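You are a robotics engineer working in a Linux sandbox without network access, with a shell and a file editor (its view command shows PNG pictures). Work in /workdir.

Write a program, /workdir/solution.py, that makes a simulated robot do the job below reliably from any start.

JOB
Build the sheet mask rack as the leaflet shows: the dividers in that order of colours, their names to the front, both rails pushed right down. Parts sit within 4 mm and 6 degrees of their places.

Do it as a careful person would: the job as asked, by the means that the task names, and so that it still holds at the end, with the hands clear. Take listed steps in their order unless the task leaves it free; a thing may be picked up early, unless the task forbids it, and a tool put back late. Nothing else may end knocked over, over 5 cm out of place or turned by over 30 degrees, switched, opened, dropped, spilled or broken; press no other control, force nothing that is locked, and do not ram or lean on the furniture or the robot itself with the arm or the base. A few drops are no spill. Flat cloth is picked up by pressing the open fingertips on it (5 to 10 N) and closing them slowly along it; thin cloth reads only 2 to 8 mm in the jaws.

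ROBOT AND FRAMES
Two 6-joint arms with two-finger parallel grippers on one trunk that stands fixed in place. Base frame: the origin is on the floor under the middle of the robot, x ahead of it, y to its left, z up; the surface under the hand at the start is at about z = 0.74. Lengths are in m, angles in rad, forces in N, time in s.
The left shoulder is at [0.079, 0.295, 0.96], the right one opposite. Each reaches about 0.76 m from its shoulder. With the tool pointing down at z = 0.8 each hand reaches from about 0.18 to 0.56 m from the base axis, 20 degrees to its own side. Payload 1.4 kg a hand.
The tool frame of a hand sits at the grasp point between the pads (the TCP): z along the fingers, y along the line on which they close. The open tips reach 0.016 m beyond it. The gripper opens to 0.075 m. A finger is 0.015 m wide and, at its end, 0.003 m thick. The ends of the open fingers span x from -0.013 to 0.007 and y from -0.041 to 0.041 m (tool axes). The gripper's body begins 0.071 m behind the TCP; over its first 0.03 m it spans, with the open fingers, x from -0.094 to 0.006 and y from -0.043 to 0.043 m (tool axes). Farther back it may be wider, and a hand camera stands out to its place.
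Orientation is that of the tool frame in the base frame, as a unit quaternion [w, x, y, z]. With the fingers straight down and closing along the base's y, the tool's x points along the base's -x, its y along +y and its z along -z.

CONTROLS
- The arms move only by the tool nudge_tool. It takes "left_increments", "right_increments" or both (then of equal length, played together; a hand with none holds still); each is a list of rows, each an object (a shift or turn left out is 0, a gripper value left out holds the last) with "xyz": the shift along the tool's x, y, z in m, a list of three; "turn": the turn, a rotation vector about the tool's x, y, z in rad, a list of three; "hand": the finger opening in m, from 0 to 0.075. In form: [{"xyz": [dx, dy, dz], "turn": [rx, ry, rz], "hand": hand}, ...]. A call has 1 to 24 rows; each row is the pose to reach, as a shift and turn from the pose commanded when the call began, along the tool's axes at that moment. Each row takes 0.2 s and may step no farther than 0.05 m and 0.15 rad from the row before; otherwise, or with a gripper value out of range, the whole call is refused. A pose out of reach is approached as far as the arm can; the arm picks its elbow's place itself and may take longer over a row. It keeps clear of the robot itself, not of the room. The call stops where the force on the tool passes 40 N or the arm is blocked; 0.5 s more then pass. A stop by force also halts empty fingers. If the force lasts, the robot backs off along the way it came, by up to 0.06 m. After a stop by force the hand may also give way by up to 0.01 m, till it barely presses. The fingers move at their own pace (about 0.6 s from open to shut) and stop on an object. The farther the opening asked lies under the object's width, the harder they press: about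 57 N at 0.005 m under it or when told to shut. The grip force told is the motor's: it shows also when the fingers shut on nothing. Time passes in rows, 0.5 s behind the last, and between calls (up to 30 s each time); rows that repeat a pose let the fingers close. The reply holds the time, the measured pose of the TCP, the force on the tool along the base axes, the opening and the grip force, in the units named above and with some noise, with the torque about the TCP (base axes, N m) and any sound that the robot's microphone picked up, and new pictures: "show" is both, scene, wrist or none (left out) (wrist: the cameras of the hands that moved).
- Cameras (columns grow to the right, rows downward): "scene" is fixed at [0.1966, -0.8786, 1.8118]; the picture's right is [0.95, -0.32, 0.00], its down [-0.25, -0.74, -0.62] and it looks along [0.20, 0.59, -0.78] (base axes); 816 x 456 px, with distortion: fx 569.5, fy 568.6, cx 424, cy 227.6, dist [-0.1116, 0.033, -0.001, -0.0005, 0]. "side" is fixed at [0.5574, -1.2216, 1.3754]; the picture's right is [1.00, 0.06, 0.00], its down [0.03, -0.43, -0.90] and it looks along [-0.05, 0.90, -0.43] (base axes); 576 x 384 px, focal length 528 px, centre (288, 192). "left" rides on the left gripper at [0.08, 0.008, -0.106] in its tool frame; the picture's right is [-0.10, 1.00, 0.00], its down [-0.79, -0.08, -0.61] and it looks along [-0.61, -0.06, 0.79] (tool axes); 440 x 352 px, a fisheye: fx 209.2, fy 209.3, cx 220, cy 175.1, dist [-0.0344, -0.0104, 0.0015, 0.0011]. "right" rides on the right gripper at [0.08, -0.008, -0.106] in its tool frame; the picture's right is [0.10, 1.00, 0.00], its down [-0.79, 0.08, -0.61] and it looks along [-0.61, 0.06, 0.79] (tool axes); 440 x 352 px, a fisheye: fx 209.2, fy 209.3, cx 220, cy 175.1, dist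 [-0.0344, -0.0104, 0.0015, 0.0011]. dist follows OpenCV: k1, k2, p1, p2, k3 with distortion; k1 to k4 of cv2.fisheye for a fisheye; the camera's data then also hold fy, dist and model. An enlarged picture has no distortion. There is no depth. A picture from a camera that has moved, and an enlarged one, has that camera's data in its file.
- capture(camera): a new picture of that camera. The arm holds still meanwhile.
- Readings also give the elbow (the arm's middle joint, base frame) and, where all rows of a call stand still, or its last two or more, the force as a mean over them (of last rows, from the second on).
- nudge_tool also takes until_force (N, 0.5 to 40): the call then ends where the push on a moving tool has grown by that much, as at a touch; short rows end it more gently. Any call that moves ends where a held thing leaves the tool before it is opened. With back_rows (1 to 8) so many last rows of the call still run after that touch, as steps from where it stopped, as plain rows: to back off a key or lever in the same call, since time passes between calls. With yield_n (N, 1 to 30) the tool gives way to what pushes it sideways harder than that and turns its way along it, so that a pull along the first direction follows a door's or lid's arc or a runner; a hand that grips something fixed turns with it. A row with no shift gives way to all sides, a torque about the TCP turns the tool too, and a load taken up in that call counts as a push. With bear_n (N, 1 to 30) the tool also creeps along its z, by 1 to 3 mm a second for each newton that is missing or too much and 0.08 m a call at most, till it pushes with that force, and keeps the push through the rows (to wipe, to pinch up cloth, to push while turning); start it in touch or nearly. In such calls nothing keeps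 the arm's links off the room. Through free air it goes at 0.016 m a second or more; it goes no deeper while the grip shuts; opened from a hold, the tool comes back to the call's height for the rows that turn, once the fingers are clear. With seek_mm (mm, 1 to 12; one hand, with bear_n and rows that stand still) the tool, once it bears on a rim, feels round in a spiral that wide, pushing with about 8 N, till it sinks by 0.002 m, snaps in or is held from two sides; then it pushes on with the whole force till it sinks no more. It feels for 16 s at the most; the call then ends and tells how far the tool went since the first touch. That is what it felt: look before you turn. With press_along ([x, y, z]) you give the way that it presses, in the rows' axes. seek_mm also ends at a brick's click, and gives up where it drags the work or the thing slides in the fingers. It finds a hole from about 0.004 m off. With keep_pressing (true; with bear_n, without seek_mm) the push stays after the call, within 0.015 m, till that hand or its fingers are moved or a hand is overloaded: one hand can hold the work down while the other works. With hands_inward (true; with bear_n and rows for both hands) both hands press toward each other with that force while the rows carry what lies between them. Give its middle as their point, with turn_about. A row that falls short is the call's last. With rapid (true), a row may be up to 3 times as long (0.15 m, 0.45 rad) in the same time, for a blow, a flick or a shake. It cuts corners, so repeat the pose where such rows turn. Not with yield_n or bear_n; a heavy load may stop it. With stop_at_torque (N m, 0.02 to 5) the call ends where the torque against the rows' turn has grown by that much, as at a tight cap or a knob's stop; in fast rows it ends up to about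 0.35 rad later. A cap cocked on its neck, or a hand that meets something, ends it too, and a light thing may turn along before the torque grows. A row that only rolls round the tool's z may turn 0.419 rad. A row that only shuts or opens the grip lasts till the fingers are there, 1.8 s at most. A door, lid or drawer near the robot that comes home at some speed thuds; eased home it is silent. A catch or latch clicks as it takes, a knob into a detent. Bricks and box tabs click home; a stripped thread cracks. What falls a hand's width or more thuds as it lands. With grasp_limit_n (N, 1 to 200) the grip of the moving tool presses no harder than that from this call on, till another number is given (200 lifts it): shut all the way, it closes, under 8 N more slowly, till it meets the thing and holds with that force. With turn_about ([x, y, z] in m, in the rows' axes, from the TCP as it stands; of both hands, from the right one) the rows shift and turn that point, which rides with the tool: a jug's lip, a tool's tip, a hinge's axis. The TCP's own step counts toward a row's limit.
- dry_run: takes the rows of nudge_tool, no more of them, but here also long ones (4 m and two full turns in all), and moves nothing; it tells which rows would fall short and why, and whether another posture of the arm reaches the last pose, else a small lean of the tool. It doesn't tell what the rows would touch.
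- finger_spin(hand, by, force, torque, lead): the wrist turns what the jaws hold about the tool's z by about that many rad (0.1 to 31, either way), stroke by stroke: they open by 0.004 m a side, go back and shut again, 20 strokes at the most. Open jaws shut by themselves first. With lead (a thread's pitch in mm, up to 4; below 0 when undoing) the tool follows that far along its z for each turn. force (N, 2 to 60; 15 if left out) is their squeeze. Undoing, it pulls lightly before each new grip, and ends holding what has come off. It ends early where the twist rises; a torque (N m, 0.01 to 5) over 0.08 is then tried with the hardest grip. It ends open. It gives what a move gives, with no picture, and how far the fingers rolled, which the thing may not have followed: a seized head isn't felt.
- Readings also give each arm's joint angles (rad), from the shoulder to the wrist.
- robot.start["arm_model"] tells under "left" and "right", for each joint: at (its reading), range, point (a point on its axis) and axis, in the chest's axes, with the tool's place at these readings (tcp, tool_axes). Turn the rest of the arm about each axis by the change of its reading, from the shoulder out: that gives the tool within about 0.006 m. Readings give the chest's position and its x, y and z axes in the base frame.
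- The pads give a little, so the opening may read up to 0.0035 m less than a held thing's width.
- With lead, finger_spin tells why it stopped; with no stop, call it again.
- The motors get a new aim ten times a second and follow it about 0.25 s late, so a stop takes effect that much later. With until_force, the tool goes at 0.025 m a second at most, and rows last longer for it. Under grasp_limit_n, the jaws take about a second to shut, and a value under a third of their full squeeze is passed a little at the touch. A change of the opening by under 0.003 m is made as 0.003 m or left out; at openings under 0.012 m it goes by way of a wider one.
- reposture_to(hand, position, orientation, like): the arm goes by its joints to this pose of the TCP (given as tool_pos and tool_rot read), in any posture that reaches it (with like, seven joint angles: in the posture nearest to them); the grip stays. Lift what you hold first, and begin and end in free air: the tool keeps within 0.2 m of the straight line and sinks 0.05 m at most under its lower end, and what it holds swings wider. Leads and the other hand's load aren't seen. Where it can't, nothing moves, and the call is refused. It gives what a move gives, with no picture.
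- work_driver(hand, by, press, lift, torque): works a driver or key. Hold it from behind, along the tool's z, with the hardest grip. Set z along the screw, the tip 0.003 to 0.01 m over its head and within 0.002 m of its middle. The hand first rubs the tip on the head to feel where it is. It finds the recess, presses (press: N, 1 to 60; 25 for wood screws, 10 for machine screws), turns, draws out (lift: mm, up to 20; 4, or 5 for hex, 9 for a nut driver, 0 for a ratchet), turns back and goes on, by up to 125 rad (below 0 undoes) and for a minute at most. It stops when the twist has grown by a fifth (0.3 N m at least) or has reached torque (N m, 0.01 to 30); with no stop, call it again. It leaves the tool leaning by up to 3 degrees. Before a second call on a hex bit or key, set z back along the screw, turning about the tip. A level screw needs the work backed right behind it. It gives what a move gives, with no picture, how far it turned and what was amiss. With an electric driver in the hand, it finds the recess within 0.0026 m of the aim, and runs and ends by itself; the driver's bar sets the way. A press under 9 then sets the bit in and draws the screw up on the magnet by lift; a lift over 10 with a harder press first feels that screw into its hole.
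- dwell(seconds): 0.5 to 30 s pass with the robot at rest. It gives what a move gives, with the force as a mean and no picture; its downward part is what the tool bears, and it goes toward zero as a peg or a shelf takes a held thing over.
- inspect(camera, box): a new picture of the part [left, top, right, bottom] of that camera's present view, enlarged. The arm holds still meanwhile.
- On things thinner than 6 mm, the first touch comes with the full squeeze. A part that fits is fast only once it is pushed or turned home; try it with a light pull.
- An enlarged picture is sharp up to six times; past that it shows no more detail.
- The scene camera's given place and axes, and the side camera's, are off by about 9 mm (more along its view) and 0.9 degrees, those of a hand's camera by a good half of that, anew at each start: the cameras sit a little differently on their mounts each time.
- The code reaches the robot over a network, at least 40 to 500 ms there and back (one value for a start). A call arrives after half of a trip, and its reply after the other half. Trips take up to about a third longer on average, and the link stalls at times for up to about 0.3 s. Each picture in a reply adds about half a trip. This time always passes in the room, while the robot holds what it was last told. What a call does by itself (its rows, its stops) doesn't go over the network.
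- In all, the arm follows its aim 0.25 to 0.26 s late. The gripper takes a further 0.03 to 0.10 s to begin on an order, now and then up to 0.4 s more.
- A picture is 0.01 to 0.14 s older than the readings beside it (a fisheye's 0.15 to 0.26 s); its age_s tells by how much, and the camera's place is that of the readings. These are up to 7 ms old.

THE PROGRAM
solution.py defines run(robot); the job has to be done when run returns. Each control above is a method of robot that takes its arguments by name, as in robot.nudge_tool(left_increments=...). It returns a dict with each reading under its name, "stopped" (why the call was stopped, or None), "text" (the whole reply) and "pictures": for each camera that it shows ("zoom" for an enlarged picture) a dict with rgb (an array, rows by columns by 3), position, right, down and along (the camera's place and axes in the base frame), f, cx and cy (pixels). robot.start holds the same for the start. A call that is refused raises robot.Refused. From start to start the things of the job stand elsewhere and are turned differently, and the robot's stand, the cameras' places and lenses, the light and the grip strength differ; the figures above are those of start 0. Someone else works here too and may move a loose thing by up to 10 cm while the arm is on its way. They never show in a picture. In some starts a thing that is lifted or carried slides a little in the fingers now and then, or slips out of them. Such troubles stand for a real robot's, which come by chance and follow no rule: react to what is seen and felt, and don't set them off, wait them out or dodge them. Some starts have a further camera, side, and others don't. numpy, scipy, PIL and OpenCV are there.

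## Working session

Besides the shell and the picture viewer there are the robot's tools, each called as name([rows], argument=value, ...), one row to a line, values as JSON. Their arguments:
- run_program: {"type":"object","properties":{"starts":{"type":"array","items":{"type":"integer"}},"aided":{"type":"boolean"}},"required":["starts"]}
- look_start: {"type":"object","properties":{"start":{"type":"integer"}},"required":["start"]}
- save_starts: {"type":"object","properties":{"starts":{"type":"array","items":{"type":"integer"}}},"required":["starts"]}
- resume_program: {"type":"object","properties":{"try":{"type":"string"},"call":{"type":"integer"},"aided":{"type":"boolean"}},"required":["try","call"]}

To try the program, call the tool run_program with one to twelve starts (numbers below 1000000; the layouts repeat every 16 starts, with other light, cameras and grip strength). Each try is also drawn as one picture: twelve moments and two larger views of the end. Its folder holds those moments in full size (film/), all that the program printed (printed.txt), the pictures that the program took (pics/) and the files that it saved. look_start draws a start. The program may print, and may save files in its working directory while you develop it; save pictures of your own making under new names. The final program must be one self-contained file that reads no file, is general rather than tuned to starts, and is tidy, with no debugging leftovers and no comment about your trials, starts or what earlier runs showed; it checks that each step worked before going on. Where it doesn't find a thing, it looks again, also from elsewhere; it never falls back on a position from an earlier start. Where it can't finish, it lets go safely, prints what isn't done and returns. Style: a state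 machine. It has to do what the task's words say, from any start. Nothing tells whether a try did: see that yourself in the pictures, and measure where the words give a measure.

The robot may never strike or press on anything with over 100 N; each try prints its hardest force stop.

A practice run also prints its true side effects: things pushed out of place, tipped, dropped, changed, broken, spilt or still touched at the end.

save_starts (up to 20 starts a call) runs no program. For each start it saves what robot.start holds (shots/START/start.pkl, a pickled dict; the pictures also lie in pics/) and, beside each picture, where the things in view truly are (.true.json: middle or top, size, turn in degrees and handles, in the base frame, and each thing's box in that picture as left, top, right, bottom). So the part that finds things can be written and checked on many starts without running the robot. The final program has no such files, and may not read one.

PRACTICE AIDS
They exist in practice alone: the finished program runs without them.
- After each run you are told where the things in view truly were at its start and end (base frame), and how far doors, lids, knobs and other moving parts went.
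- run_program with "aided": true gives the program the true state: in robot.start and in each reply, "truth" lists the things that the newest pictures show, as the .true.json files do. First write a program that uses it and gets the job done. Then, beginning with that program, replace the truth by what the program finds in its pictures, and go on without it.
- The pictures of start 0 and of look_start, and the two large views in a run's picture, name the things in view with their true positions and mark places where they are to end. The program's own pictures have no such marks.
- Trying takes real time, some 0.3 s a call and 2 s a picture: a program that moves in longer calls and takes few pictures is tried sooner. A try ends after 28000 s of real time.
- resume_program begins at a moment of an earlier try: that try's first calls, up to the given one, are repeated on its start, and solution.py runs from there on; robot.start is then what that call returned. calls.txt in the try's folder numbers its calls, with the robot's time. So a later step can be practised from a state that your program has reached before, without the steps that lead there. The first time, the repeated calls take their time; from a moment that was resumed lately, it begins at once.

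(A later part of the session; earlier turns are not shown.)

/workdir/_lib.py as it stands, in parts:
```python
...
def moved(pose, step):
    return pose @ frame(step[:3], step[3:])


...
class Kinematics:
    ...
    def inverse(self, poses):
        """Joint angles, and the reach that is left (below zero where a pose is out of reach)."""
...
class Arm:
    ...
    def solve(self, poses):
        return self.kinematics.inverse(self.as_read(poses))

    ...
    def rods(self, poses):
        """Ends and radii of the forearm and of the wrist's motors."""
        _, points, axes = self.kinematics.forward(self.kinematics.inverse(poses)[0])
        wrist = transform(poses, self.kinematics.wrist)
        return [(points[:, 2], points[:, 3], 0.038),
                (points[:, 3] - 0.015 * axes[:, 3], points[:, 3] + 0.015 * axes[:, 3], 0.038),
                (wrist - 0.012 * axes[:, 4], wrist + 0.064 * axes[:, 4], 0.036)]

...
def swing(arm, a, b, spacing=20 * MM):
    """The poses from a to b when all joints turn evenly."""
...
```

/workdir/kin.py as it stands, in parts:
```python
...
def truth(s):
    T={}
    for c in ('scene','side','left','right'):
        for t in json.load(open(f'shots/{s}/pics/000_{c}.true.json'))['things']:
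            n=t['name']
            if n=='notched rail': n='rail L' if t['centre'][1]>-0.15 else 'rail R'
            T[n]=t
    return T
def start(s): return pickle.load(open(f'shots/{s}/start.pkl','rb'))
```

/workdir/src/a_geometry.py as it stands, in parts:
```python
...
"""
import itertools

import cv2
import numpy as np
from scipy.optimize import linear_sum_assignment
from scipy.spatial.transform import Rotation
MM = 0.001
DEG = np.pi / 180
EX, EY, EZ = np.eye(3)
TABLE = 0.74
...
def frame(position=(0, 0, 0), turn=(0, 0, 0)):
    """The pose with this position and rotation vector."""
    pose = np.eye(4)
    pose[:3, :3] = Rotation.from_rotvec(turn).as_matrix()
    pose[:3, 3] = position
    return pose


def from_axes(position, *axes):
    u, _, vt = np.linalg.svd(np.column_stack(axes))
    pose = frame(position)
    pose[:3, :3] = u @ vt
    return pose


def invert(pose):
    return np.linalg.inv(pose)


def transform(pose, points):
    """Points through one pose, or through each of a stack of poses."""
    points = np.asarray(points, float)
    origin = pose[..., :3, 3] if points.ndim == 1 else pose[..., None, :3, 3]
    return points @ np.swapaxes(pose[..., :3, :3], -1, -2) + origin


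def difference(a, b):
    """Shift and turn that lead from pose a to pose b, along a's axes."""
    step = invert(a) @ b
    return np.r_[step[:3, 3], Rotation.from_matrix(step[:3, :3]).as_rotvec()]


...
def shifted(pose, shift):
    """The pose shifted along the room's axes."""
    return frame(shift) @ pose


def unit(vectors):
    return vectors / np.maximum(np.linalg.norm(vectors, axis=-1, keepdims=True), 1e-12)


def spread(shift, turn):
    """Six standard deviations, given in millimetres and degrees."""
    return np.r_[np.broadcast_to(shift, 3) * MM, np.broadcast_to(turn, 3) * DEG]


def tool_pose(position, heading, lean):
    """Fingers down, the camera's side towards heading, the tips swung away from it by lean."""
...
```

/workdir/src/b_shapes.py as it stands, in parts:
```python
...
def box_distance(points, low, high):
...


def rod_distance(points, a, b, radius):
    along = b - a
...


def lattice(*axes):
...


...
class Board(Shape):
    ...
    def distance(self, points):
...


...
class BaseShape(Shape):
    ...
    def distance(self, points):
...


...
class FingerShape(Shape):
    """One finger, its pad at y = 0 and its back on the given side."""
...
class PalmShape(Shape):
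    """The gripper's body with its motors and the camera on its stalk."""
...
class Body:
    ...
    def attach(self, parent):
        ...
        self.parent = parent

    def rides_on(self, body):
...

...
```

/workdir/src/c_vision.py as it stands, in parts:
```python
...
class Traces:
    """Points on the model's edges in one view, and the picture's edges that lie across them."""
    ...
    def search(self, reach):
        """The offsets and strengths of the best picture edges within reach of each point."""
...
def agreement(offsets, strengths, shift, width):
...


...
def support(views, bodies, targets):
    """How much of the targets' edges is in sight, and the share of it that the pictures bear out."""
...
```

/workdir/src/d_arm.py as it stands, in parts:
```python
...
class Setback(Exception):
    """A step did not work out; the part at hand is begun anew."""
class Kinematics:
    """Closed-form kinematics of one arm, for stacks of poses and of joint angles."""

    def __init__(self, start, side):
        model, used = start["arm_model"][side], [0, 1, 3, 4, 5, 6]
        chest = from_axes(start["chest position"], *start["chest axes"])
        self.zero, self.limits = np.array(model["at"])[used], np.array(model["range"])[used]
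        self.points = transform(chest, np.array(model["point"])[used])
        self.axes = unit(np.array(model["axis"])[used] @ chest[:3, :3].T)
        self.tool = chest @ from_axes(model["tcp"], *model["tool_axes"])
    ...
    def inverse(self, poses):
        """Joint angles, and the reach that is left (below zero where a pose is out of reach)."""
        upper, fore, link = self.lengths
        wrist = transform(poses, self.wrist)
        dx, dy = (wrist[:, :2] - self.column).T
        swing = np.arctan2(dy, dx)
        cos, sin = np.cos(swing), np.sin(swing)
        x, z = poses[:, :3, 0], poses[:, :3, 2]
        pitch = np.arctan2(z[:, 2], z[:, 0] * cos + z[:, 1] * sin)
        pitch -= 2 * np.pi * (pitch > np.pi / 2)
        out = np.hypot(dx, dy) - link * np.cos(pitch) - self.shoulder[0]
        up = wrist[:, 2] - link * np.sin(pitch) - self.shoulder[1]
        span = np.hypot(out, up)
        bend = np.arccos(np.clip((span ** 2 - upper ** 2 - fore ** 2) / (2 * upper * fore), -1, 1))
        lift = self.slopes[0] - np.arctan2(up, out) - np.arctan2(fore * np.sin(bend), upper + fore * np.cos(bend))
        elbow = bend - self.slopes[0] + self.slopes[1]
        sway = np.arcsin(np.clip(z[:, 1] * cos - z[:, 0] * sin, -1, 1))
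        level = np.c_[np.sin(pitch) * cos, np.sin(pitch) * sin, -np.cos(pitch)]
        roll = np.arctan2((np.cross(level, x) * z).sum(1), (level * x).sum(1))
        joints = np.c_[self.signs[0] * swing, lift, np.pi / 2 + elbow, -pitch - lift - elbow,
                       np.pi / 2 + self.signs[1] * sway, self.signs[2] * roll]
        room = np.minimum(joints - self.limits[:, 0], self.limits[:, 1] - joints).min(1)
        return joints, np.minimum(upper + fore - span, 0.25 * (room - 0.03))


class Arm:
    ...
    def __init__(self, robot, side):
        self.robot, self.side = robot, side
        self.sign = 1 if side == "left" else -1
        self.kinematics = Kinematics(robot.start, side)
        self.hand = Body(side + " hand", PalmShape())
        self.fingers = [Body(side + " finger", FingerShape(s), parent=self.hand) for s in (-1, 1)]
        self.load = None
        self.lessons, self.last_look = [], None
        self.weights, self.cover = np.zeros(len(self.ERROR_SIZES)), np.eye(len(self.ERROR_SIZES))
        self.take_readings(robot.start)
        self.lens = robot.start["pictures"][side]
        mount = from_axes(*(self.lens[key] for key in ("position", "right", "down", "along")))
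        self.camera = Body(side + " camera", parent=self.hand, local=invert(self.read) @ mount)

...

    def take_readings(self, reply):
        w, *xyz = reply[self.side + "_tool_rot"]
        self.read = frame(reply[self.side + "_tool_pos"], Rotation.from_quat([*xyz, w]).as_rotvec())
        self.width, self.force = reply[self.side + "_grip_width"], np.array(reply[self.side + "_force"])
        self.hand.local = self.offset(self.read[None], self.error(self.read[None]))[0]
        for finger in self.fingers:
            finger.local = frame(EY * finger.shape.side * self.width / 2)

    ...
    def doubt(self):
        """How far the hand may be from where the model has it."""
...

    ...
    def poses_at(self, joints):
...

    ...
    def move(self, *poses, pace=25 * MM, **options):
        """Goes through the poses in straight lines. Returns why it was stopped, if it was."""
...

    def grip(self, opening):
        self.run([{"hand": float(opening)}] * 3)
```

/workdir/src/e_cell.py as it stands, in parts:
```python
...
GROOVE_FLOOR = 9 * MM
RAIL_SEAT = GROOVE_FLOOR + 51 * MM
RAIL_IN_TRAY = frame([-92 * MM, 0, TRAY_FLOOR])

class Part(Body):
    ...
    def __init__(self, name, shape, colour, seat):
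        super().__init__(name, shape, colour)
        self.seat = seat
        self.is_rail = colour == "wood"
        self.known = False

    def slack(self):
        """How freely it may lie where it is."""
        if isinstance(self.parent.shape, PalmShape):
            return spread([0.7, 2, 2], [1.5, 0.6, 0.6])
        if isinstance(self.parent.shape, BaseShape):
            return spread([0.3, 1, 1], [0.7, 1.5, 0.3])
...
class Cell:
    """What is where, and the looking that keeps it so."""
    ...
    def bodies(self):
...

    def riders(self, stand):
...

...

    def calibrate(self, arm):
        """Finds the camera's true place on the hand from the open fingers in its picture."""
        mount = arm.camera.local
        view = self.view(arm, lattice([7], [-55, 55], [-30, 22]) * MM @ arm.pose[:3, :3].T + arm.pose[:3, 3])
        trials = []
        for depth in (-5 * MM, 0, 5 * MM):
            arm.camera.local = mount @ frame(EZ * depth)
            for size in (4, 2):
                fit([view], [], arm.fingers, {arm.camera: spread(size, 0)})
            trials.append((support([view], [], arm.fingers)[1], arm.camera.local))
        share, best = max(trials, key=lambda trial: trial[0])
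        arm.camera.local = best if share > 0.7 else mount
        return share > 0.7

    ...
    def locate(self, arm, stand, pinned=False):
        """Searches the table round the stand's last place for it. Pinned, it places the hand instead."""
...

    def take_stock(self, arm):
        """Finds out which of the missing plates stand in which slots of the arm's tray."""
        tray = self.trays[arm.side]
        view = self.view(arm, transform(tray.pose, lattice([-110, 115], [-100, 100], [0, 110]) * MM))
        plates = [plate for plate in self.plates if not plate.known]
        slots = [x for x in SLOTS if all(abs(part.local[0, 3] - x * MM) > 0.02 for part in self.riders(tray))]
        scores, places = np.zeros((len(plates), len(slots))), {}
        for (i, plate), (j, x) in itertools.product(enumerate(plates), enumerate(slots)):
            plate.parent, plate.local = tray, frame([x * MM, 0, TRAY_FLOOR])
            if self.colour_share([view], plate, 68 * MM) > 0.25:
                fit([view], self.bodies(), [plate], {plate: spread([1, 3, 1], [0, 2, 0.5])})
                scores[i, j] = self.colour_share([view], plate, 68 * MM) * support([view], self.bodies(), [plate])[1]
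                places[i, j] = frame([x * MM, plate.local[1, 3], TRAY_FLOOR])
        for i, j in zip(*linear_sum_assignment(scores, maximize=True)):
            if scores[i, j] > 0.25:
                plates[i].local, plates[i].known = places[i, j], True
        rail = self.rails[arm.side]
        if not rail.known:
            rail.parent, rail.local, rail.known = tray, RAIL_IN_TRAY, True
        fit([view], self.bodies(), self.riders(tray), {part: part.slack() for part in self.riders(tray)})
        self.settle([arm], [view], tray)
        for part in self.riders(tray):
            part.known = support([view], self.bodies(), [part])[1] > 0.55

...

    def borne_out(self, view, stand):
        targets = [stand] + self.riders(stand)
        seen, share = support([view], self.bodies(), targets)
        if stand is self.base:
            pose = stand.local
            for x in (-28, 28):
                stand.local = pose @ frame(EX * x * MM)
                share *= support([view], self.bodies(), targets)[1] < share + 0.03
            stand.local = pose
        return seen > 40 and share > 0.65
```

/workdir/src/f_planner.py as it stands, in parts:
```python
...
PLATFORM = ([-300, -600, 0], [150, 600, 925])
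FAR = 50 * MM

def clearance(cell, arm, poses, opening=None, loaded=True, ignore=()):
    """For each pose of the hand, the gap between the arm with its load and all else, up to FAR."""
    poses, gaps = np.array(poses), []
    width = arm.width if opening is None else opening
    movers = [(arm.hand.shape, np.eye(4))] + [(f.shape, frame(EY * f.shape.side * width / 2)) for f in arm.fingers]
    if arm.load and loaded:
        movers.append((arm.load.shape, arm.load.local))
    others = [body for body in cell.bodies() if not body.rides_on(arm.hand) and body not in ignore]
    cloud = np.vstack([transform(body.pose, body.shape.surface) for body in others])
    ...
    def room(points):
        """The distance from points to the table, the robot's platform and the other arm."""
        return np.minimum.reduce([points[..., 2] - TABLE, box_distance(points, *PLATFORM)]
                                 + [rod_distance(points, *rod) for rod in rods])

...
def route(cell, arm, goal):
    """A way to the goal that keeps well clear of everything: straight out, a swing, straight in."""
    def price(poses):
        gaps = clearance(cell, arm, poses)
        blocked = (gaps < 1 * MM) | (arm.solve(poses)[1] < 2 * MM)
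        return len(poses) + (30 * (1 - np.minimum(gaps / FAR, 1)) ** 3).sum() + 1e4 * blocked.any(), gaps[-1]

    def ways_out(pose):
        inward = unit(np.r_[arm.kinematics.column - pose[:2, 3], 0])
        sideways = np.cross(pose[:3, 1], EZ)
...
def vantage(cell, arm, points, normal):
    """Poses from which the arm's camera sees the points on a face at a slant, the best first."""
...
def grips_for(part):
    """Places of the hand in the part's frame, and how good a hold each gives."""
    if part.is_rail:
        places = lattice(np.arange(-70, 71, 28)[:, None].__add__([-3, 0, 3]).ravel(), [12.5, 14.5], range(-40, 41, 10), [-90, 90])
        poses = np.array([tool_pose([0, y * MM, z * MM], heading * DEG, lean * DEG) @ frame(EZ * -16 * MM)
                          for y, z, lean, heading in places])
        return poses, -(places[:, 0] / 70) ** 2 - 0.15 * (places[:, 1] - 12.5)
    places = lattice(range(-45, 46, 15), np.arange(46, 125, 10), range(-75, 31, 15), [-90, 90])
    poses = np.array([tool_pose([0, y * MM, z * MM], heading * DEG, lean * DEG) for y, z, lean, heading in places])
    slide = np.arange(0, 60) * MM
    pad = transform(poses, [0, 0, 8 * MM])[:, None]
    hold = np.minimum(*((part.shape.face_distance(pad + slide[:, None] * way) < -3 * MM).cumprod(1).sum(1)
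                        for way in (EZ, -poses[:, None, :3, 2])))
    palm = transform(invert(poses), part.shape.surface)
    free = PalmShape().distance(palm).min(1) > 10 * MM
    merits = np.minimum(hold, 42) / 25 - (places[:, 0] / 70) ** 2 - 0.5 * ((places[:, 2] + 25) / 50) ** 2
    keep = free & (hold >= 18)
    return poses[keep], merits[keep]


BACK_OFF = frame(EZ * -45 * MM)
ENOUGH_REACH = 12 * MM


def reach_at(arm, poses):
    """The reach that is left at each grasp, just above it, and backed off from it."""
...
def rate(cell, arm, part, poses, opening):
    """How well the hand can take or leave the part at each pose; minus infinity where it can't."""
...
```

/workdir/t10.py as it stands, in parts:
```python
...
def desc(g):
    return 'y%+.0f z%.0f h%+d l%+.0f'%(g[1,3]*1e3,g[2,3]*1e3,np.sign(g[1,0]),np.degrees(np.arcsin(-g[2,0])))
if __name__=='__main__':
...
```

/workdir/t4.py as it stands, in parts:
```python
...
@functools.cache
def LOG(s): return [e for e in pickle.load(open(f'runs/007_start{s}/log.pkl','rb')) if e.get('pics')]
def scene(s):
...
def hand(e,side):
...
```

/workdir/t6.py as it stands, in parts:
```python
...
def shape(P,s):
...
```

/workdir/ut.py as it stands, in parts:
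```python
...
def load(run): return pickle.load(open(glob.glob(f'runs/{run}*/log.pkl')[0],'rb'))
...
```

```bash
cd /workdir && python3 - <<'E'
import re
p='src/a_geometry.py'; s=open(p).read()
s=s.replace('''import itertools

import cv2''','''import itertools
from collections import Counter
from contextlib import contextmanager

import cv2''')
s=s.replace('''def spread(shift, turn):''','''def upright(pose):
    """The pose with its z axis set straight up."""
    left = unit(pose[:3, 1] * [1, 1, 0])
    return from_axes(pose[:3, 3], np.cross(left, EZ), left, EZ)


def spread(shift, turn):''')
open(p,'w').write(s)

p='src/d_arm.py'; s=open(p).read()
s=s.replace('''    def take_readings(self, reply):''','''    @contextmanager
    def imagined_at(self, pose):
        before, self.hand.local = self.pose, pose
        try:
            yield
        finally:
            self.hand.local = before

    def take_readings(self, reply):''')
s=s.replace('''    def grip(self, opening):
        self.run([{"hand": float(opening)}] * 3)
''','''    def home_in(self, goal, tolerance):
        """Moves to the goal, and again as long as the joints' friction leaves the hand short of it."""
        for _ in range(4):
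            stopped = self.move(goal, pace=12 * MM)
            if stopped or (np.abs(difference(goal, self.pose)) < tolerance).all():
                return stopped
        return None

    def grip(self, opening):
        if abs(opening - self.width) > 1.5 * MM:
            self.run([{"hand": float(opening)}] * 3)

    def take(self, part):
        """Shuts the fingers on the part, which lines up with the pads."""
        self.grip(0)
        if not self.feels(part):
            return False
        local = invert(self.pose) @ part.pose
        normal, left = EY * np.sign(local[1, 0]), unit(local[:3, 1] * [1, 0, 1])
        part.parent, self.load = self.hand, part
        part.local = from_axes(local[:3, 3] * [1, 0, 1], normal, left, np.cross(normal, left))
        return True

    def feels(self, part):
        return -2.6 * MM < self.width - 2 * part.shape.high[0] < 1.5 * MM
''')
open(p,'w').write(s)

p='src/f_planner.py'; s=open(p).read()
s=s.replace('''    return np.concatenate([arm.poses_at(np.linspace(start, end, int(length / spacing) + 2)[1:-1]).reshape(-1, 4, 4), [b]]) \\
        if length > spacing else np.array([b])
''','''    between = arm.poses_at(np.linspace(start, end, int(length / spacing) + 2))[1:-1]
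    return np.concatenate([between, [b]])
''')
s=s.replace('''np.arange(-70, 71, 28)[:, None].__add__([-3, 0, 3]).ravel()''','''np.add.outer(GROOVES[1:] + 14, [-3, 0, 3]).ravel()''')
s+='''

def hand_gaps(grips, others):
    """The gap between two hands on one part, for each pair of their grips."""
    shapes = [(PalmShape(), np.eye(4))] + [(FingerShape(s), frame(EY * s * 8 * MM)) for s in (-1, 1)]
    cloud = np.vstack([transform(local, shape.surface) for shape, local in shapes])

    def one_way(a, b):
        points = transform(invert(a)[:, None] @ b[None], cloud)
        return np.minimum.reduce([shape.distance(points - local[:3, 3]).min(-1) for shape, local in shapes[:2]])

    return np.minimum(one_way(grips, others), one_way(others, grips).T)


MEETING_PLACES = lattice([0.30, 0.36, 0.42], [-0.08, 0, 0.08], [0.93, 0.99], [-25, 0, 25], range(-60, 61, 15))


def meeting(cell, giver, grip, takes):
    """Where the giver should hold the part, and which of the grips, best first, the taker then uses."""
    taker = cell.other(giver)
    places = np.array([frame(place[:3], EZ * place[3] * DEG) @ frame(turn=EX * place[4] * DEG) for place in MEETING_PLACES])
    giver_reach = reach_at(giver, places @ grip)
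    for take in takes:
        reach = np.minimum(giver_reach, reach_at(taker, places @ take))
        merits = np.minimum(reach, 70 * MM) / (20 * MM) - np.abs(MEETING_PLACES[:, 3:]).sum(1) / 60
        for i in np.argsort(-merits)[:12]:
            if reach[i] > 25 * MM:
                with giver.imagined_at(places[i] @ grip):
                    poses = [places[i] @ take, places[i] @ take @ BACK_OFF]
                    if clearance(cell, taker, poses, ignore=[giver.load]).min() > HANDS_APART:
                        with taker.imagined_at(poses[1]):
                            if clearance(cell, giver, [giver.pose, giver.pose @ BACK_OFF], loaded=False).min() > HANDS_APART:
                                return places[i], take
    return None, None
'''
s=s.replace('''ENOUGH_REACH = 12 * MM
''','''ENOUGH_REACH = 12 * MM
HANDS_APART = 25 * MM
''')
open(p,'w').write(s)
E
cat > src/g_job.py <<'E'


# ----------------------------------------------------------------------------------- the job

WIDE_OPEN = 75 * MM
HOVER = 4 * MM


class Job:
    """The state machine: each state is a method that returns the next state."""

    def __init__(self, robot):
        self.cell = Cell(robot)
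        self.part = self.arm = self.grasp = None
        self.setbacks = Counter()

    def run(self):
        state = self.survey
        while state:
            try:
                state = state()
            except Setback as setback:
                print(f"{state.__name__}: {setback}")
                state = None

    # Moves and looks that several states share.

    def travel(self, arm, goal):
        other = self.cell.other(arm)
        poses = route(self.cell, arm, goal)
        if poses is None and not other.load:
            self.park(other)
            poses = route(self.cell, arm, goal)
        if poses is None:
            raise Setback(f"the {arm.side} arm has no free way")
        self.check(arm, arm.move(*poses))

    def park(self, arm):
        poses = route(self.cell, arm, tool_pose([0.33, arm.sign * 0.33, 1.0], np.pi, 0))
        if poses is not None:
            self.check(arm, arm.move(*poses))

    def make_room(self, arm, poses):
        """Sends the other arm away if it stands near these poses."""
        other = self.cell.other(arm)
        ignore = [body for body in self.cell.bodies() if not body.rides_on(other.hand)]
        if clearance(self.cell, arm, poses, ignore=ignore, table=False).min() < 0.9 * FAR:
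            self.park(other)

    @staticmethod
    def check(arm, stopped):
        if stopped:
            raise Setback(f"the {arm.side} arm was stopped: {stopped}")
        if arm.load and not arm.feels(arm.load):
            raise Setback(f"the {arm.load.name} has slipped out")

    def watch(self, watcher, points, normal):
        for pose in vantage(self.cell, watcher, points, normal)[:4]:
            yield pose

    def look(self, arms, stand):
        focus = np.vstack([transform(body.pose, body.shape.surface) for body in (stand, self.part)])
        views = self.cell.look(arms, stand, focus)
        if views is None:
            raise Setback(f"the {stand.name} is not where it was")
        return views

    def seats(self):
        """The poses in which the part at hand can be let go on the base."""
        seat = self.cell.base.pose @ self.part.seat
        if self.part.is_rail:
            return [seat @ frame(EZ * RAIL_DROP, EZ * turn) for turn in (0, np.pi)]
        return [seat]

    def rate_setting(self, arm, grips):
        return np.array([rate(self.cell, arm, self.part, seat @ grips, self.part.narrow) for seat in self.seats()])

    # The states.

    def survey(self):
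        cell = self.cell
        for arm in cell.arms.values():
            arm.grip(WIDE_OPEN)
            self.travel(arm, tool_pose([0.40, 0.14 if arm.sign > 0 else -0.27, 1.0], np.pi, 0))
            if not cell.calibrate(arm):
                print("calibration failed", arm.side)
            if not cell.locate(arm, cell.base, pinned=cell.base in cell.stands):
                raise Setback("base not found")
            if not cell.locate(arm, cell.trays[arm.side]):
                raise Setback("tray not found")
            cell.take_stock(arm)
        return self.next_part

    def next_part(self):
        waiting = [part for part in self.cell.parts if part.parent is not self.cell.base]
        if not waiting:
            return None
        self.part = waiting[0]
        if not self.part.known:
            raise Setback(f"{self.part.name} not found")
        return self.plan

    def plan(self):
        """Chooses the hand and the grip for the pick, with the way to the base in mind."""
        cell, part = self.cell, self.part
        grips, holds = grips_for(part)
        setting = {arm: self.rate_setting(arm, grips).max(0) for arm in cell.arms.values()}
        options = []
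        for arm in cell.arms.values():
            picking = holds + rate(cell, arm, part, upright(part.pose) @ grips, part.wide)
            taking = holds + setting[cell.other(arm)]
            picks, takes = best_few(picking, 60), best_few(taking, 40)
            onward = setting[arm][picks]
            if len(picks) and len(takes):
                apart = hand_gaps(grips[picks], grips[takes]) > HANDS_APART + 10 * MM
                onward = np.maximum(onward, np.where(apart, taking[takes], -np.inf).max(1) - 2.5)
            options += [(picking[i] + merit, arm.side, i) for i, merit in zip(picks, onward)]
        merit, side, best = max(options, default=(-np.inf, None, None))
        if merit == -np.inf:
            raise Setback("no plan")
        self.arm, self.grasp = cell.arms[side], grips[best]
        return self.pick

    def pick(self):
        arm, part = self.arm, self.part
        stand = part.parent
        self.make_room(arm, [upright(part.pose) @ self.grasp])
        arm.grip(part.wide)
        self.travel(arm, upright(part.pose) @ self.grasp @ BACK_OFF)
        self.look([arm], stand)
        goal = upright(part.pose) @ self.grasp
        self.check(arm, arm.move(goal @ BACK_OFF, goal, pace=12 * MM))
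        self.look([arm], stand)
        part.local = invert(stand.pose) @ upright(part.pose)
        self.check(arm, arm.home_in(part.pose @ self.grasp, spread(1.5, 1)))
        if not arm.take(part):
            raise Setback(f"the fingers missed the {part.name}")
        self.check(arm, arm.move(shifted(arm.pose, EZ * 30 * MM), pace=8 * MM))
        return self.carry

    def carry(self):
        """Decides whether the hand that holds the part can set it."""
        grip = invert(self.part.local)[None]
        return self.approach if self.rate_setting(self.arm, grip).max() > -np.inf else self.hand_over

    def hand_over(self):
        cell, part, giver = self.cell, self.part, self.arm
        taker = cell.other(giver)
        grips, holds = grips_for(part)
        taking = holds + self.rate_setting(taker, grips).max(0)
        takes = grips[best_few(taking, 60)]
        takes = takes[hand_gaps(invert(part.local)[None], takes)[0] > HANDS_APART]
        place, take = meeting(cell, giver, invert(part.local), takes[:12])
        if place is None:
            raise Setback("no place for the hands to meet")
        self.travel(giver, place @ invert(part.local))
        taker.grip(part.wide)
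        face = transform(part.pose, part.shape.face)
        self.travel(taker, vantage(cell, taker, face, -np.sign(part.pose[0, 0]) * part.pose[:3, 0])[0])
        self.sight_load(giver)
        self.travel(taker, part.pose @ take @ BACK_OFF)
        self.sight_load(giver)
        self.check(taker, taker.move(part.pose @ take @ BACK_OFF, part.pose @ take, pace=12 * MM))
        self.sight_load(giver)
        self.check(taker, taker.home_in(part.pose @ take, spread(1, 1)))
        if not taker.take(part):
            raise Setback(f"the fingers missed the {part.name}")
        giver.load, self.arm = None, taker
        giver.grip(part.wide)
        self.check(giver, giver.move(giver.pose @ BACK_OFF, pace=12 * MM))
        return self.carry

    def sight_load(self, holder):
        if not self.cell.look_at_load(holder):
            raise Setback(f"the {self.part.name} is not seen in the hand")

    def approach(self):
        """Brings the part near its place and the other hand's camera to where it sees both."""
        cell, part, arm = self.cell, self.part, self.arm
        watcher, grip = cell.other(arm), invert(part.local)
        self.turn = int(self.rate_setting(arm, grip[None]).argmax())
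        goal = self.seats()[self.turn] @ grip
        near = shifted(goal, cell.base.pose[:3, :3] @ part.approach)
        self.make_room(arm, [goal, near])
        self.travel(arm, near)
        with arm.imagined_at(shifted(goal, EZ * 18 * MM)):
            poses = vantage(cell, watcher, transform(part.pose, part.shape.face), -cell.base.pose[:3, 0])
        self.travel(watcher, poses[0])
        return self.align

    def align(self):
        cell, part, arm = self.cell, self.part, self.arm
        for attempt in range(6):
            self.look([cell.other(arm), arm], cell.base)
            hover = self.seats()[self.turn] @ frame(EZ * (part.depth + HOVER))
            if attempt and (np.abs(difference(hover, part.pose)) < spread([0.5, 0.7, 2], [0.8, 1, 0.4])).all():
                break
            self.check(arm, arm.home_in(hover @ invert(part.local), spread(0.4, 0.25)))
        return self.insert

    def insert(self):
        cell, part, arm = self.cell, self.part, self.arm
        down = -EZ * (part.pose[2, 3] - self.seats()[self.turn][2, 3] + 4 * MM)
        stopped = arm.move(shifted(arm.pose, down), pace=3 * MM, until_force=10)
        self.look([cell.other(arm), arm], cell.base)
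        print("inserted", stopped, difference(self.seats()[self.turn], part.pose) / spread(1, 1))
        if part.pose[2, 3] - self.seats()[self.turn][2, 3] > 6 * MM:
            raise Setback("not in")
        return self.release

    def release(self):
        cell, part, arm = self.cell, self.part, self.arm
        part.attach(cell.base)
        arm.load = None
        arm.grip(part.narrow)
        self.check(arm, arm.move(arm.pose @ BACK_OFF, pace=10 * MM))
        self.look([cell.other(arm), arm], cell.base)
        print("released", difference(part.seat, part.local) / spread(1, 1))
        return self.next_part


def run(robot):
    Job(robot).run()
E
python3 - <<'E'
p='/workdir/src/f_planner.py'; s=open(p).read()
s=s.replace('''def clearance(cell, arm, poses, opening=None, loaded=True, ignore=()):''','''def clearance(cell, arm, poses, opening=None, loaded=True, ignore=(), table=True):''')
s=s.replace('''        return np.minimum.reduce([points[..., 2] - TABLE, box_distance(points, *PLATFORM)]
                                 + [rod_distance(points, *rod) for rod in rods])''','''        fixed = [points[..., 2] - TABLE, box_distance(points, *PLATFORM)] if table else []
        return np.minimum.reduce(fixed + [rod_distance(points, *rod) for rod in rods])''')
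s=s.replace('''def hand_gaps(''','''def best_few(merits, count):
    order = np.argsort(-merits)[:count]
    return order[merits[order] > -np.inf]


def hand_gaps(''')
open(p,'w').write(s)
p='/workdir/src/e_cell.py'; s=open(p).read()
s=s.replace('''RAIL_IN_TRAY =''','''RAIL_DROP = 7 * MM
RAIL_IN_TRAY =''')
s=s.replace('''        self.known = False

    def slack''','''        self.known = False
        # Finger openings to come at it and to leave it, the depth of its fit, and where it waits above it.
        self.wide, self.narrow = 2 * shape.high[0] + 22 * MM, 2 * shape.high[0] + 7 * MM
        self.depth = 12 * MM if self.is_rail else BASE_TOP - GROOVE_FLOOR
        self.approach = np.array([0, np.sign(seat[1, 3]) * 15, 45] if self.is_rail else [-25, 0, 45]) * MM

    def slack''')
s=s.replace('''    def borne_out(''','''    def look_at_load(self, holder):
        """Finds what one hand holds with the other hand's camera."""
        part, watcher = holder.load, self.other(holder)
        view = self.view(watcher, transform(part.pose, part.shape.surface * 1.2))
        free = {holder.hand: np.hypot(holder.doubt(), watcher.doubt()), part: part.slack()}
        fit([view], self.bodies(), [part], free)
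        return support([view], self.bodies(), [part])[1] > 0.6

    def borne_out(''')
open(p,'w').write(s)
E
mkdir -p dev && cat > dev/wrap.py <<'E'


# ======== development only ========
import pickle as _pk, time as _time, traceback as _tb, copy as _copy
np.set_printoptions(precision=2, suppress=True, linewidth=220)


def _objects(job):
    c = job.cell
    named = {"job": job, "cell": c, "base": c.base}
    for b in [*c.trays.values(), *c.parts]:
        named[b.name] = b
    for a in c.arms.values():
        named.update({a.side + " arm": a, a.hand.name: a.hand, a.camera.name: a.camera,
                      a.side + " f0": a.fingers[0], a.side + " f1": a.fingers[1]})
    return named


def _snapshot(job):
    named = _objects(job); ids = {id(o): n for n, o in named.items()}
    def enc(v):
        if id(v) in ids: return ("@ref", ids[id(v)])
        if isinstance(v, Counter): return ("@counter", [(enc(k), x) for k, x in v.items()])
        if isinstance(v, list): return [enc(x) for x in v]
        if isinstance(v, set): return ("@set", [enc(x) for x in v])
        if isinstance(v, dict): return ("@dict", [(enc(k), enc(x)) for k, x in v.items()])
        if isinstance(v, View) or callable(v): return None
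        return _copy.deepcopy(v)
    skip = {"robot", "shape", "kinematics", "lens", "seat", "wide", "narrow", "depth", "approach", "Refused"}
    return {n: {k: enc(v) for k, v in vars(o).items() if k not in skip} for n, o in named.items()}


def _restore(job, snap):
    named = _objects(job)
    def dec(v):
        if isinstance(v, tuple) and len(v) == 2 and isinstance(v[0], str):
            if v[0] == "@ref": return named[v[1]]
            if v[0] == "@counter": return Counter({dec(k): x for k, x in v[1]})
            if v[0] == "@set": return {dec(x) for x in v[1]}
            if v[0] == "@dict": return {dec(k): dec(x) for k, x in v[1]}
        if isinstance(v, list): return [dec(x) for x in v]
        return _copy.deepcopy(v)
    for n, d in snap.items():
        for k, v in d.items():
            setattr(named[n], k, dec(v))


def _strip(reply):
    r = dict(reply)
    if r.get("pictures"):
        r["pictures"] = {k: {a: b for a, b in p.items() if a != "rgb"} for k, p in r["pictures"].items()}
    return r


class _Recorder:
    def __init__(s, robot):
        s.real, s.start, s.Refused = robot, robot.start, robot.Refused
        s.log = {"start": _strip(robot.start), "calls": {}, "snaps": []}
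        s.n, s.truth, s.t = 0, {}, 0
        s.note(robot.start)

    def note(s, r):
        t = r.get("truth")
        if t:
            s.truth = t
        s.t = r.get("t", s.t)

    def __getattr__(s, name):
        def call(**kw):
            r = getattr(s.real, name)(**kw)
            s.n += 1
            s.log["calls"][s.n] = (name, kw, _strip(r))
            s.note(r)
            far = [k for k in r if "out of reach" in k or "clear of" in k]
            if r["stopped"] or far or r.get("heard"):
                print("   call", s.n, name, "STOP" if r["stopped"] else "", r["stopped"] or "", far and (far, r[far[0]]) or "", r.get("heard", ""))
            return r
        return call


def _draw(view, bodies, targets, s=2, gain=1.3):
    im = cv2.resize(np.clip(view.rgb[:, :, ::-1] * gain, 0, 255).astype(np.uint8), None, fx=s, fy=s, interpolation=cv2.INTER_CUBIC)
    for t in targets:
        tr = Traces(view, t, bodies)
        if not len(tr.weight): continue
        o, st = tr.search(8); ok = agreement(o, st, np.zeros(len(o)), 1.0).max(1) / 0.25
        for p, k, g in zip(tr.pixels, tr.kind, ok):
            c = (0, 255, 0) if g > .6 else (0, 255, 255) if g > .3 else (0, 0, 255)
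            if k == SEAM: c = (255, 255, 0) if g > .5 else (255, 0, 255)
            cv2.circle(im, tuple(np.round(((p + .5) * s - .5) * 16).astype(int)), 12, c, -1, cv2.LINE_AA, 4)
    return im


def _desc(g):
    return 'y%+.0f z%.0f h%+d l%+.0f' % (g[1, 3] * 1e3, g[2, 3] * 1e3, np.sign(g[1, 0]), np.degrees(np.arcsin(-g[2, 0])))


def _instrument(job, rec):
    """Snapshots and one line of print for every state and look."""
    cell = job.cell
    def wrap_state(name):
        inner = getattr(job, name)
        def state(*a, **k):
            rec.log["snaps"].append((rec.n, name, (), _snapshot(job)))
            if name == "next_part" and _STOP_AFTER and job.part and job.part.name.startswith(_STOP_AFTER):
                return None
            held = job.part and isinstance(getattr(job.part.parent, "shape", None), PalmShape)
            print("%3d t%.0f cpu%.0f %s %s %s %s" % (rec.n, rec.t, _time.process_time(), name.upper(), job.part.name if job.part else "", job.arm.side if job.arm else "",
                  _desc(invert(job.part.local)) if held else _desc(job.grasp) if name == "pick" else ""), flush=True)
            return inner(*a, **k)
        state.__name__ = name
        setattr(job, name, state)
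    for name in _STATES:
        if hasattr(job, name): wrap_state(name)
    def wrap_look(name):
        inner = getattr(cell, name)
        def look(*a, **k):
            names = {id(o): n for n, o in _objects(job).items()}
            enc = lambda v: [enc(x) for x in v] if isinstance(v, list) else ("@ref", names[id(v)]) if id(v) in names else v
            rec.log["snaps"].append((rec.n, "cell." + name, ([enc(x) for x in a], k), _snapshot(job)))
            before = {b: b.pose for b in [cell.base, *cell.trays.values(), *(x.hand for x in cell.arms.values())]}
            loads = {x.load: x.load.local for x in cell.arms.values() if x.load}
            views, view = [], cell.view
            def spy(*b, **c):
                views.append(view(*b, **c)); return views[-1]
            cell.view = spy
            try: result = inner(*a, **k)
            finally: del cell.view
            msg = "      %d %s %s" % (rec.n, name, "ok" if result else "-" if name == "take_stock" else "FAIL")
            for b, p in before.items():
                d = difference(p, b.pose)
                if np.abs(d).max() > 1e-6: msg += " %s %.1f/%.1f" % (b.name.replace("left ", "L").replace("right ", "R"), np.linalg.norm(d[:3]) / MM, np.linalg.norm(d[3:]) / DEG)
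            for b, p in loads.items():
                d = difference(p, b.local); msg += " load %.1f/%.1f" % (np.linalg.norm(d[:3]) / MM, np.linalg.norm(d[3:]) / DEG)
            if name != "calibrate":
                targets = [b for b in cell.bodies() if not isinstance(b.shape, GRIPPER)]
                for v in views[-2 if name == "look" else -1:]:
                    stand = [x for x in a if isinstance(x, Body)]
                    if stand: msg += " [%s %.0f %.2f]" % (v.camera.name[0], *support([v], cell.bodies(), stand + cell.riders(stand[0])))
                    for b in loads: msg += " (%.0f %.2f)" % support([v], cell.bodies(), [b])
            if job.part and job.part.known and name == "look" and a[1] is cell.base:
                msg += " off " + str(difference(cell.base.pose @ job.part.seat, job.part.pose) / spread(1, 1))
            print(msg, flush=True)
            return result
        setattr(cell, name, look)
    for name in _LOOKS:
        if hasattr(cell, name): wrap_look(name)


_STATES = ("survey next_part plan pick carry hand_over approach align insert release press inspect_rack search draw_nearer recover "
           "give_up final_check put_back retrieve finish").split()
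_LOOKS = "calibrate locate take_stock look look_at_load find_part".split()


def run(robot):
    rec = _Recorder(robot)
    if _RESUME:
        old = _pk.load(open(_RESUME[0] + "/log.pkl", "rb"))
        rec.start = old["start"]; rec.log["start"] = old["start"]; rec.n = _RESUME[1]
        for k, p in rec.start["pictures"].items():
            if k in ("left", "right"): p["rgb"] = np.zeros((352, 440, 3), np.uint8)
    job = Job(rec)
    _instrument(job, rec)
    try:
        if _RESUME:
            n, name, _, snap = [s for s in old["snaps"] if s[0] == _RESUME[1] and not s[1].startswith("cell.")][0]
            _restore(job, snap); _instrument(job, rec)
            job.survey = getattr(job, _RESUME[2] if len(_RESUME) > 2 else name)
        job.run()
    except Exception:
        print(_tb.format_exc())
    finally:
        rec.log["snaps"].append((rec.n, "end", (), _snapshot(job)))
        _pk.dump(rec.log, open("log.pkl", "wb"))
E
cat > build.sh <<'E'
#!/bin/bash
# build.sh final | build.sh dev [stop_after] [resume_run call [state]]
cd /workdir
cat src/*.py > solution.py
if [ "$1" = dev ]; then
  cat dev/wrap.py >> solution.py
  echo "_STOP_AFTER = '$2'" >> solution.py
  if [ -n "$3" ]; then echo "_RESUME = ('/workdir/runs/$3', $4, ${5:+'$5'})" >> solution.py; else echo "_RESUME = None" >> solution.py; fi
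  [ -n "$EXTRA" ] && cat $EXTRA >> solution.py
fi
python3 -m py_compile solution.py && wc -l solution.py
E
chmod +x build.sh; ./build.sh dev back
```

```text
1568 solution.py
```

```bash
cd /workdir && cat > dry.py <<'E'
"""runs the job on a perfect, blind stand-in robot: tests the planning only. python3 dry.py starts..."""
import glob,sys,time
_s=''.join(open(f).read() for f in sorted(glob.glob('/workdir/src/*.py')))+open('/workdir/dev/wrap.py').read()
open('/workdir/_dev.py','w').write(_s+"\n_STOP_AFTER=''\n_RESUME=None\n")
import _dev
from _dev import *
import kin
class Fake:
    class Refused(Exception): pass
    def __init__(s,n):
        s.start=kin.start(n);s.r={k:v for k,v in s.start.items() if k!='pictures'};s.r['stopped']=None;s.minimum=(1,'')
    def nudge_tool(s,**k):
        for side in('left','right'):
            rows=k.get(side+'_increments')
            if not rows: continue
            assert len(rows)<=24
            arm=s.job.cell.arms[side];P=arm.read;last=np.zeros(6)
            for r in rows:
                st=np.r_[r.get('xyz',[0,0,0]),r.get('turn',[0,0,0])]
                d=difference(moved(P,last),moved(P,st));assert np.linalg.norm(d[:3])<.05 and np.linalg.norm(d[3:])<.15,d
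                last=st
                reach=arm.kinematics.inverse(moved(P,st)[None])[1][0]
                if reach<0: print('   !! out of reach',side,reach)
                if 'hand' in r: s.r[side+'_grip_width']=max(r['hand'],0 if s.job.part is None or s.empty() else 2*s.job.part.shape.high[0]-.0006)
            P=moved(P,last);q=Rotation.from_matrix(P[:3,:3]).as_quat()
            s.r[side+'_tool_pos']=P[:3,3].tolist();s.r[side+'_tool_rot']=[q[3],*q[:3]]
            s.r['t']+=.2*len(rows)+.7
            if k.get('until_force') and arm.load:
                seat=s.job.seats()[0][2,3];low=(P@arm.load.local)[2,3]
                if low<seat: s.r[side+'_tool_pos'][2]+=seat-low
        return dict(s.r)
    def empty(s): return False
def truth_into(c,n):
    T=kin.truth(n)
    def pl(t,z): return frame([*t['centre'][:2],z],EZ*np.radians(t['yaw']+90))
    P={'base':pl(T['grooved base'],TABLE)}
    for sd,k,x in (('left','olive divider',60),('right','aloe divider',15)):
        P[sd+' tray']=pl(T[k],TABLE)@frame(EX*-x*MM)
    def locate(arm,stand,pinned=False):
        if stand not in c.stands: stand.local=P[stand.name];c.stands.append(stand)
        return True
    def take_stock(arm):
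        r=c.rails[arm.side]
        if r.known: return
        r.parent=c.trays[arm.side];r.local=RAIL_IN_TRAY;r.known=True
        for p,(sd,x) in zip(c.plates,(('right',105),('left',60),('right',60),('left',15),('right',-30),('left',105),('right',15))):
            if sd==arm.side: p.parent=c.trays[sd];p.local=frame([x*MM,0,TRAY_FLOOR]);p.known=True
    c.locate=locate;c.take_stock=take_stock;c.calibrate=lambda a:True;c.look=lambda *a,**k:[1];c.look_at_load=lambda *a,**k:True
if __name__=='__main__':
    _dev._LOOKS=[]
    for n in map(int,sys.argv[1:]):
        print('=== start',n);f=Fake(n);rec=_dev._Recorder(f);job=f.job=Job(rec);truth_into(job.cell,n);_dev._instrument(job,rec)
        exec(open('/workdir/dry_extra.py').read())
        job.run()
E
touch dry_extra.py; sed -i 's/self.approach = np.array/self.waiting = np.array/' src/e_cell.py; sed -i 's/part\.approach/part.waiting/' src/g_job.py; sed -i 's/"depth", "approach"/"depth", "waiting"/' dev/wrap.py;  time python3 dry.py 0 2>&1 | tail -70
```

```text
=== start 0
  0 t0 cpu1 SURVEY   
survey: the right arm has no free way
real	0m0.977s
user	0m0.891s
sys	0m0.115s
```

```bash
cd /workdir && cat > t11.py <<'E'
from dry import *
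f=Fake(0);job=f.job=Job(f);c=job.cell;arm=c.arms['right']
g=tool_pose([0.40,-0.27,1.0],np.pi,0)
P=swing(arm,arm.pose,g);print(arm.solve(P)[1]*1e3,clearance(c,arm,P)*1e3);print(arm.solve(P)[0])
print(arm.kinematics.limits, arm.kinematics.zero)
for a,b,r in arm.rods(P[-1:]): print(a,b,r)
E
python3 t11.py
```

```text
[58.4105 53.1345 47.8582 42.5818 37.3052 32.0284 26.7513 21.4739 16.1963 10.9183  5.64    0.4015] [50. 50. 50. 50. 50. 50. 50. 50. 50. 50. 50. 50.]
[[-0.4741  0.1256  1.7409  1.2722  1.5796 -0.4701]
 [-0.424   0.1559  1.6898  1.2934  1.5788 -0.4203]
 [-0.3739  0.1862  1.6386  1.3145  1.578  -0.3705]
 [-0.3237  0.2165  1.5875  1.3356  1.5772 -0.3207]
 [-0.2736  0.2468  1.5363  1.3567  1.5764 -0.2709]
 [-0.2234  0.2771  1.4852  1.3778  1.5756 -0.2211]
 [-0.1733  0.3074  1.434   1.3989  1.5748 -0.1713]
 [-0.1232  0.3377  1.3829  1.42    1.574  -0.1214]
 [-0.073   0.368   1.3317  1.4411  1.5732 -0.0716]
 [-0.0229  0.3984  1.2806  1.4622  1.5724 -0.0218]
 [ 0.0273  0.4287  1.2294  1.4833  1.5716  0.028 ]
 [ 0.0777  0.4589  1.1784  1.5043  1.5708  0.0777]]
[[-2.5831  3.0194]
 [-1.5359  2.0595]
 [ 0.0349  3.0543]
 [-1.5359  1.5359]
 [ 0.0349  3.1067]
 [-2.0595  2.0595]] [-0.5236  0.0935  1.7946  1.2493  1.58   -0.5208]
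[[ 0.1963 -0.2893  1.1966]] [[ 0.444  -0.2701  1.2403]] 0.038
[[ 0.4451 -0.285   1.2403]] [[ 0.4428 -0.2551  1.2403]] 0.038
[[ 0.4559 -0.2691  1.1663]] [[ 0.3801 -0.275   1.1663]] 0.036
```

```bash
cd /workdir && sed -i 's/tool_pose(\[0.40, 0.14 if arm.sign > 0 else -0.27, 1.0\], np.pi, 0)/tool_pose([0.39, 0.14 if arm.sign > 0 else -0.27, 0.98], np.pi, 0)/; s/tool_pose(\[0.33, arm.sign \* 0.33, 1.0\], np.pi, 0)/tool_pose([0.31, arm.sign * 0.36, 0.98], np.pi, 0)/' src/g_job.py && time python3 dry.py 0 2>&1 | tail -70
```

```text
=== start 0
  0 t0 cpu1 SURVEY   
  2 t5 cpu1 NEXT_PART   
  2 t5 cpu1 PLAN back plate  
  2 t5 cpu1 PICK back plate right y+0 z86 h+1 l-0
  9 t19 cpu2 CARRY back plate right y-0 z86 h+1 l-0
  9 t19 cpu2 APPROACH back plate right y-0 z86 h+1 l-0
 12 t31 cpu4 ALIGN back plate right y-0 z86 h+1 l-0
 13 t33 cpu4 INSERT back plate right y-0 z86 h+1 l-0
inserted None [0. 0. 0. 0. 0. 0.]
 14 t36 cpu4 RELEASE back plate right y-0 z86 h+1 l-0
released [0. 0. 0. 0. 0. 0.]
 16 t39 cpu4 NEXT_PART back plate right 
 16 t39 cpu4 PLAN olive divider right 
 16 t39 cpu4 PICK olive divider left y+30 z56 h-1 l-45
pick: the left arm has no free way
real	0m6.441s
user	0m6.517s
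sys	0m0.096s
```

```bash
cd /workdir && cat > t11.py <<'E'
from dry import *
import _dev
_dev._LOOKS=[]
f=Fake(int(sys.argv[1]));job=f.job=Job(f);c=job.cell;truth_into(c,int(sys.argv[1]))
r0=_dev.route
def r(cell,arm,goal):
    p=r0(cell,arm,goal)
    if p is None:
        print('NO ROUTE',arm.side,arm.pose,goal)
        P=swing(arm,arm.pose,goal);print(arm.solve(P)[1]*1e3,clearance(c,arm,P)*1e3);print(arm.solve(P)[0][[0,-1]]);print(clearance(c,arm,[arm.pose,goal]))
    return p
_dev.route=r
job.run()
E
python3 t11.py 0
```

```text
inserted None [0. 0. 0. 0. 0. 0.]
released [0. 0. 0. 0. 0. 0.]
NO ROUTE left [[ 0.2726  0.4366  0.8573  0.4147]
 [ 0.8364 -0.5479  0.0131 -0.1615]
 [ 0.4755  0.7135 -0.5146  0.8898]
 [ 0.      0.      0.      1.    ]] [[ 0.     -1.      0.      0.491 ]
 [-0.7071 -0.     -0.7071  0.1838]
 [ 0.7071  0.     -0.7071  0.8318]
 [ 0.      0.      0.      1.    ]]
[32.4622 33.5158 34.5857 35.6717 36.7738 37.892  39.0263 40.1766 41.3429 42.5251 43.7233 44.9373 46.1672 47.4128 48.6743 49.9514 51.2442 52.5526 53.8766
 55.2162 56.5712 57.9418 59.3277 60.729  62.1456 63.5775 65.0246 66.4869 67.9643 69.4569 70.9644 72.487  74.0245 75.5769 77.1441 78.7261 80.3229 81.9343
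 83.5604 85.2011 86.8564 88.5261 90.2102 91.9087 93.6215 95.3486 97.1404] [ 49.3822  44.6753  48.5729  41.1453  38.6552  37.4734  33.424   31.0189  27.3203  25.2337  20.6261  18.0925  16.0617  12.2577   8.905   13.9438   7.7324
   1.2211  -0.0787  -2.0818  -9.3559  -7.3179  -9.9494 -10.2905 -12.7376 -20.0409 -21.3152 -19.9274 -18.1645 -16.2574 -11.7572 -11.7963 -11.8129 -11.6773
 -11.8322 -11.6292 -11.5187 -10.5522  -8.8311  -4.7108  -2.1563  -1.4131   1.2092   3.5082   6.3137   9.4727  13.    ]
[[ 1.1641  1.1039  0.9534  0.561   2.4633 -1.1691]
 [-0.0752  0.8871  1.4876  0.842   0.7882  1.4646]]
[0.05  0.013]
NO ROUTE left [[ 0.2726  0.4366  0.8573  0.4147]
 [ 0.8364 -0.5479  0.0131 -0.1615]
 [ 0.4755  0.7135 -0.5146  0.8898]
 [ 0.      0.      0.      1.    ]] [[ 0.     -1.      0.      0.491 ]
 [-0.7071 -0.     -0.7071  0.1838]
 [ 0.7071  0.     -0.7071  0.8318]
 [ 0.      0.      0.      1.    ]]
[32.4622 33.5158 34.5857 35.6717 36.7738 37.892  39.0263 40.1766 41.3429 42.5251 43.7233 44.9373 46.1672 47.4128 48.6743 49.9514 51.2442 52.5526 53.8766
 55.2162 56.5712 57.9418 59.3277 60.729  62.1456 63.5775 65.0246 66.4869 67.9643 69.4569 70.9644 72.487  74.0245 75.5769 77.1441 78.7261 80.3229 81.9343
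 83.5604 85.2011 86.8564 88.5261 90.2102 91.9087 93.6215 95.3486 97.1404] [ 49.3822  50.      48.5729  41.52    38.6552  37.4734  33.424   31.0189  27.3203  25.2337  20.6261  18.0925  18.1797  13.3071   8.905   13.9438   7.7324
   1.2211  -0.0787  -2.0818  -9.3559  -7.3179  -9.9494 -10.2905 -12.7376 -20.0409 -21.3152 -19.9274 -18.1645 -16.2574 -11.7572 -11.7963 -11.8129 -11.6773
 -11.8322 -11.6292 -11.5187 -10.5522  -8.8311  -4.7108  -2.1563  -1.4131   1.2092   3.5082   6.3137   9.4727  13.    ]
[[ 1.1641  1.1039  0.9534  0.561   2.4633 -1.1691]
 [-0.0752  0.8871  1.4876  0.842   0.7882  1.4646]]
[0.05  0.013]
pick: the left arm has no free way
```

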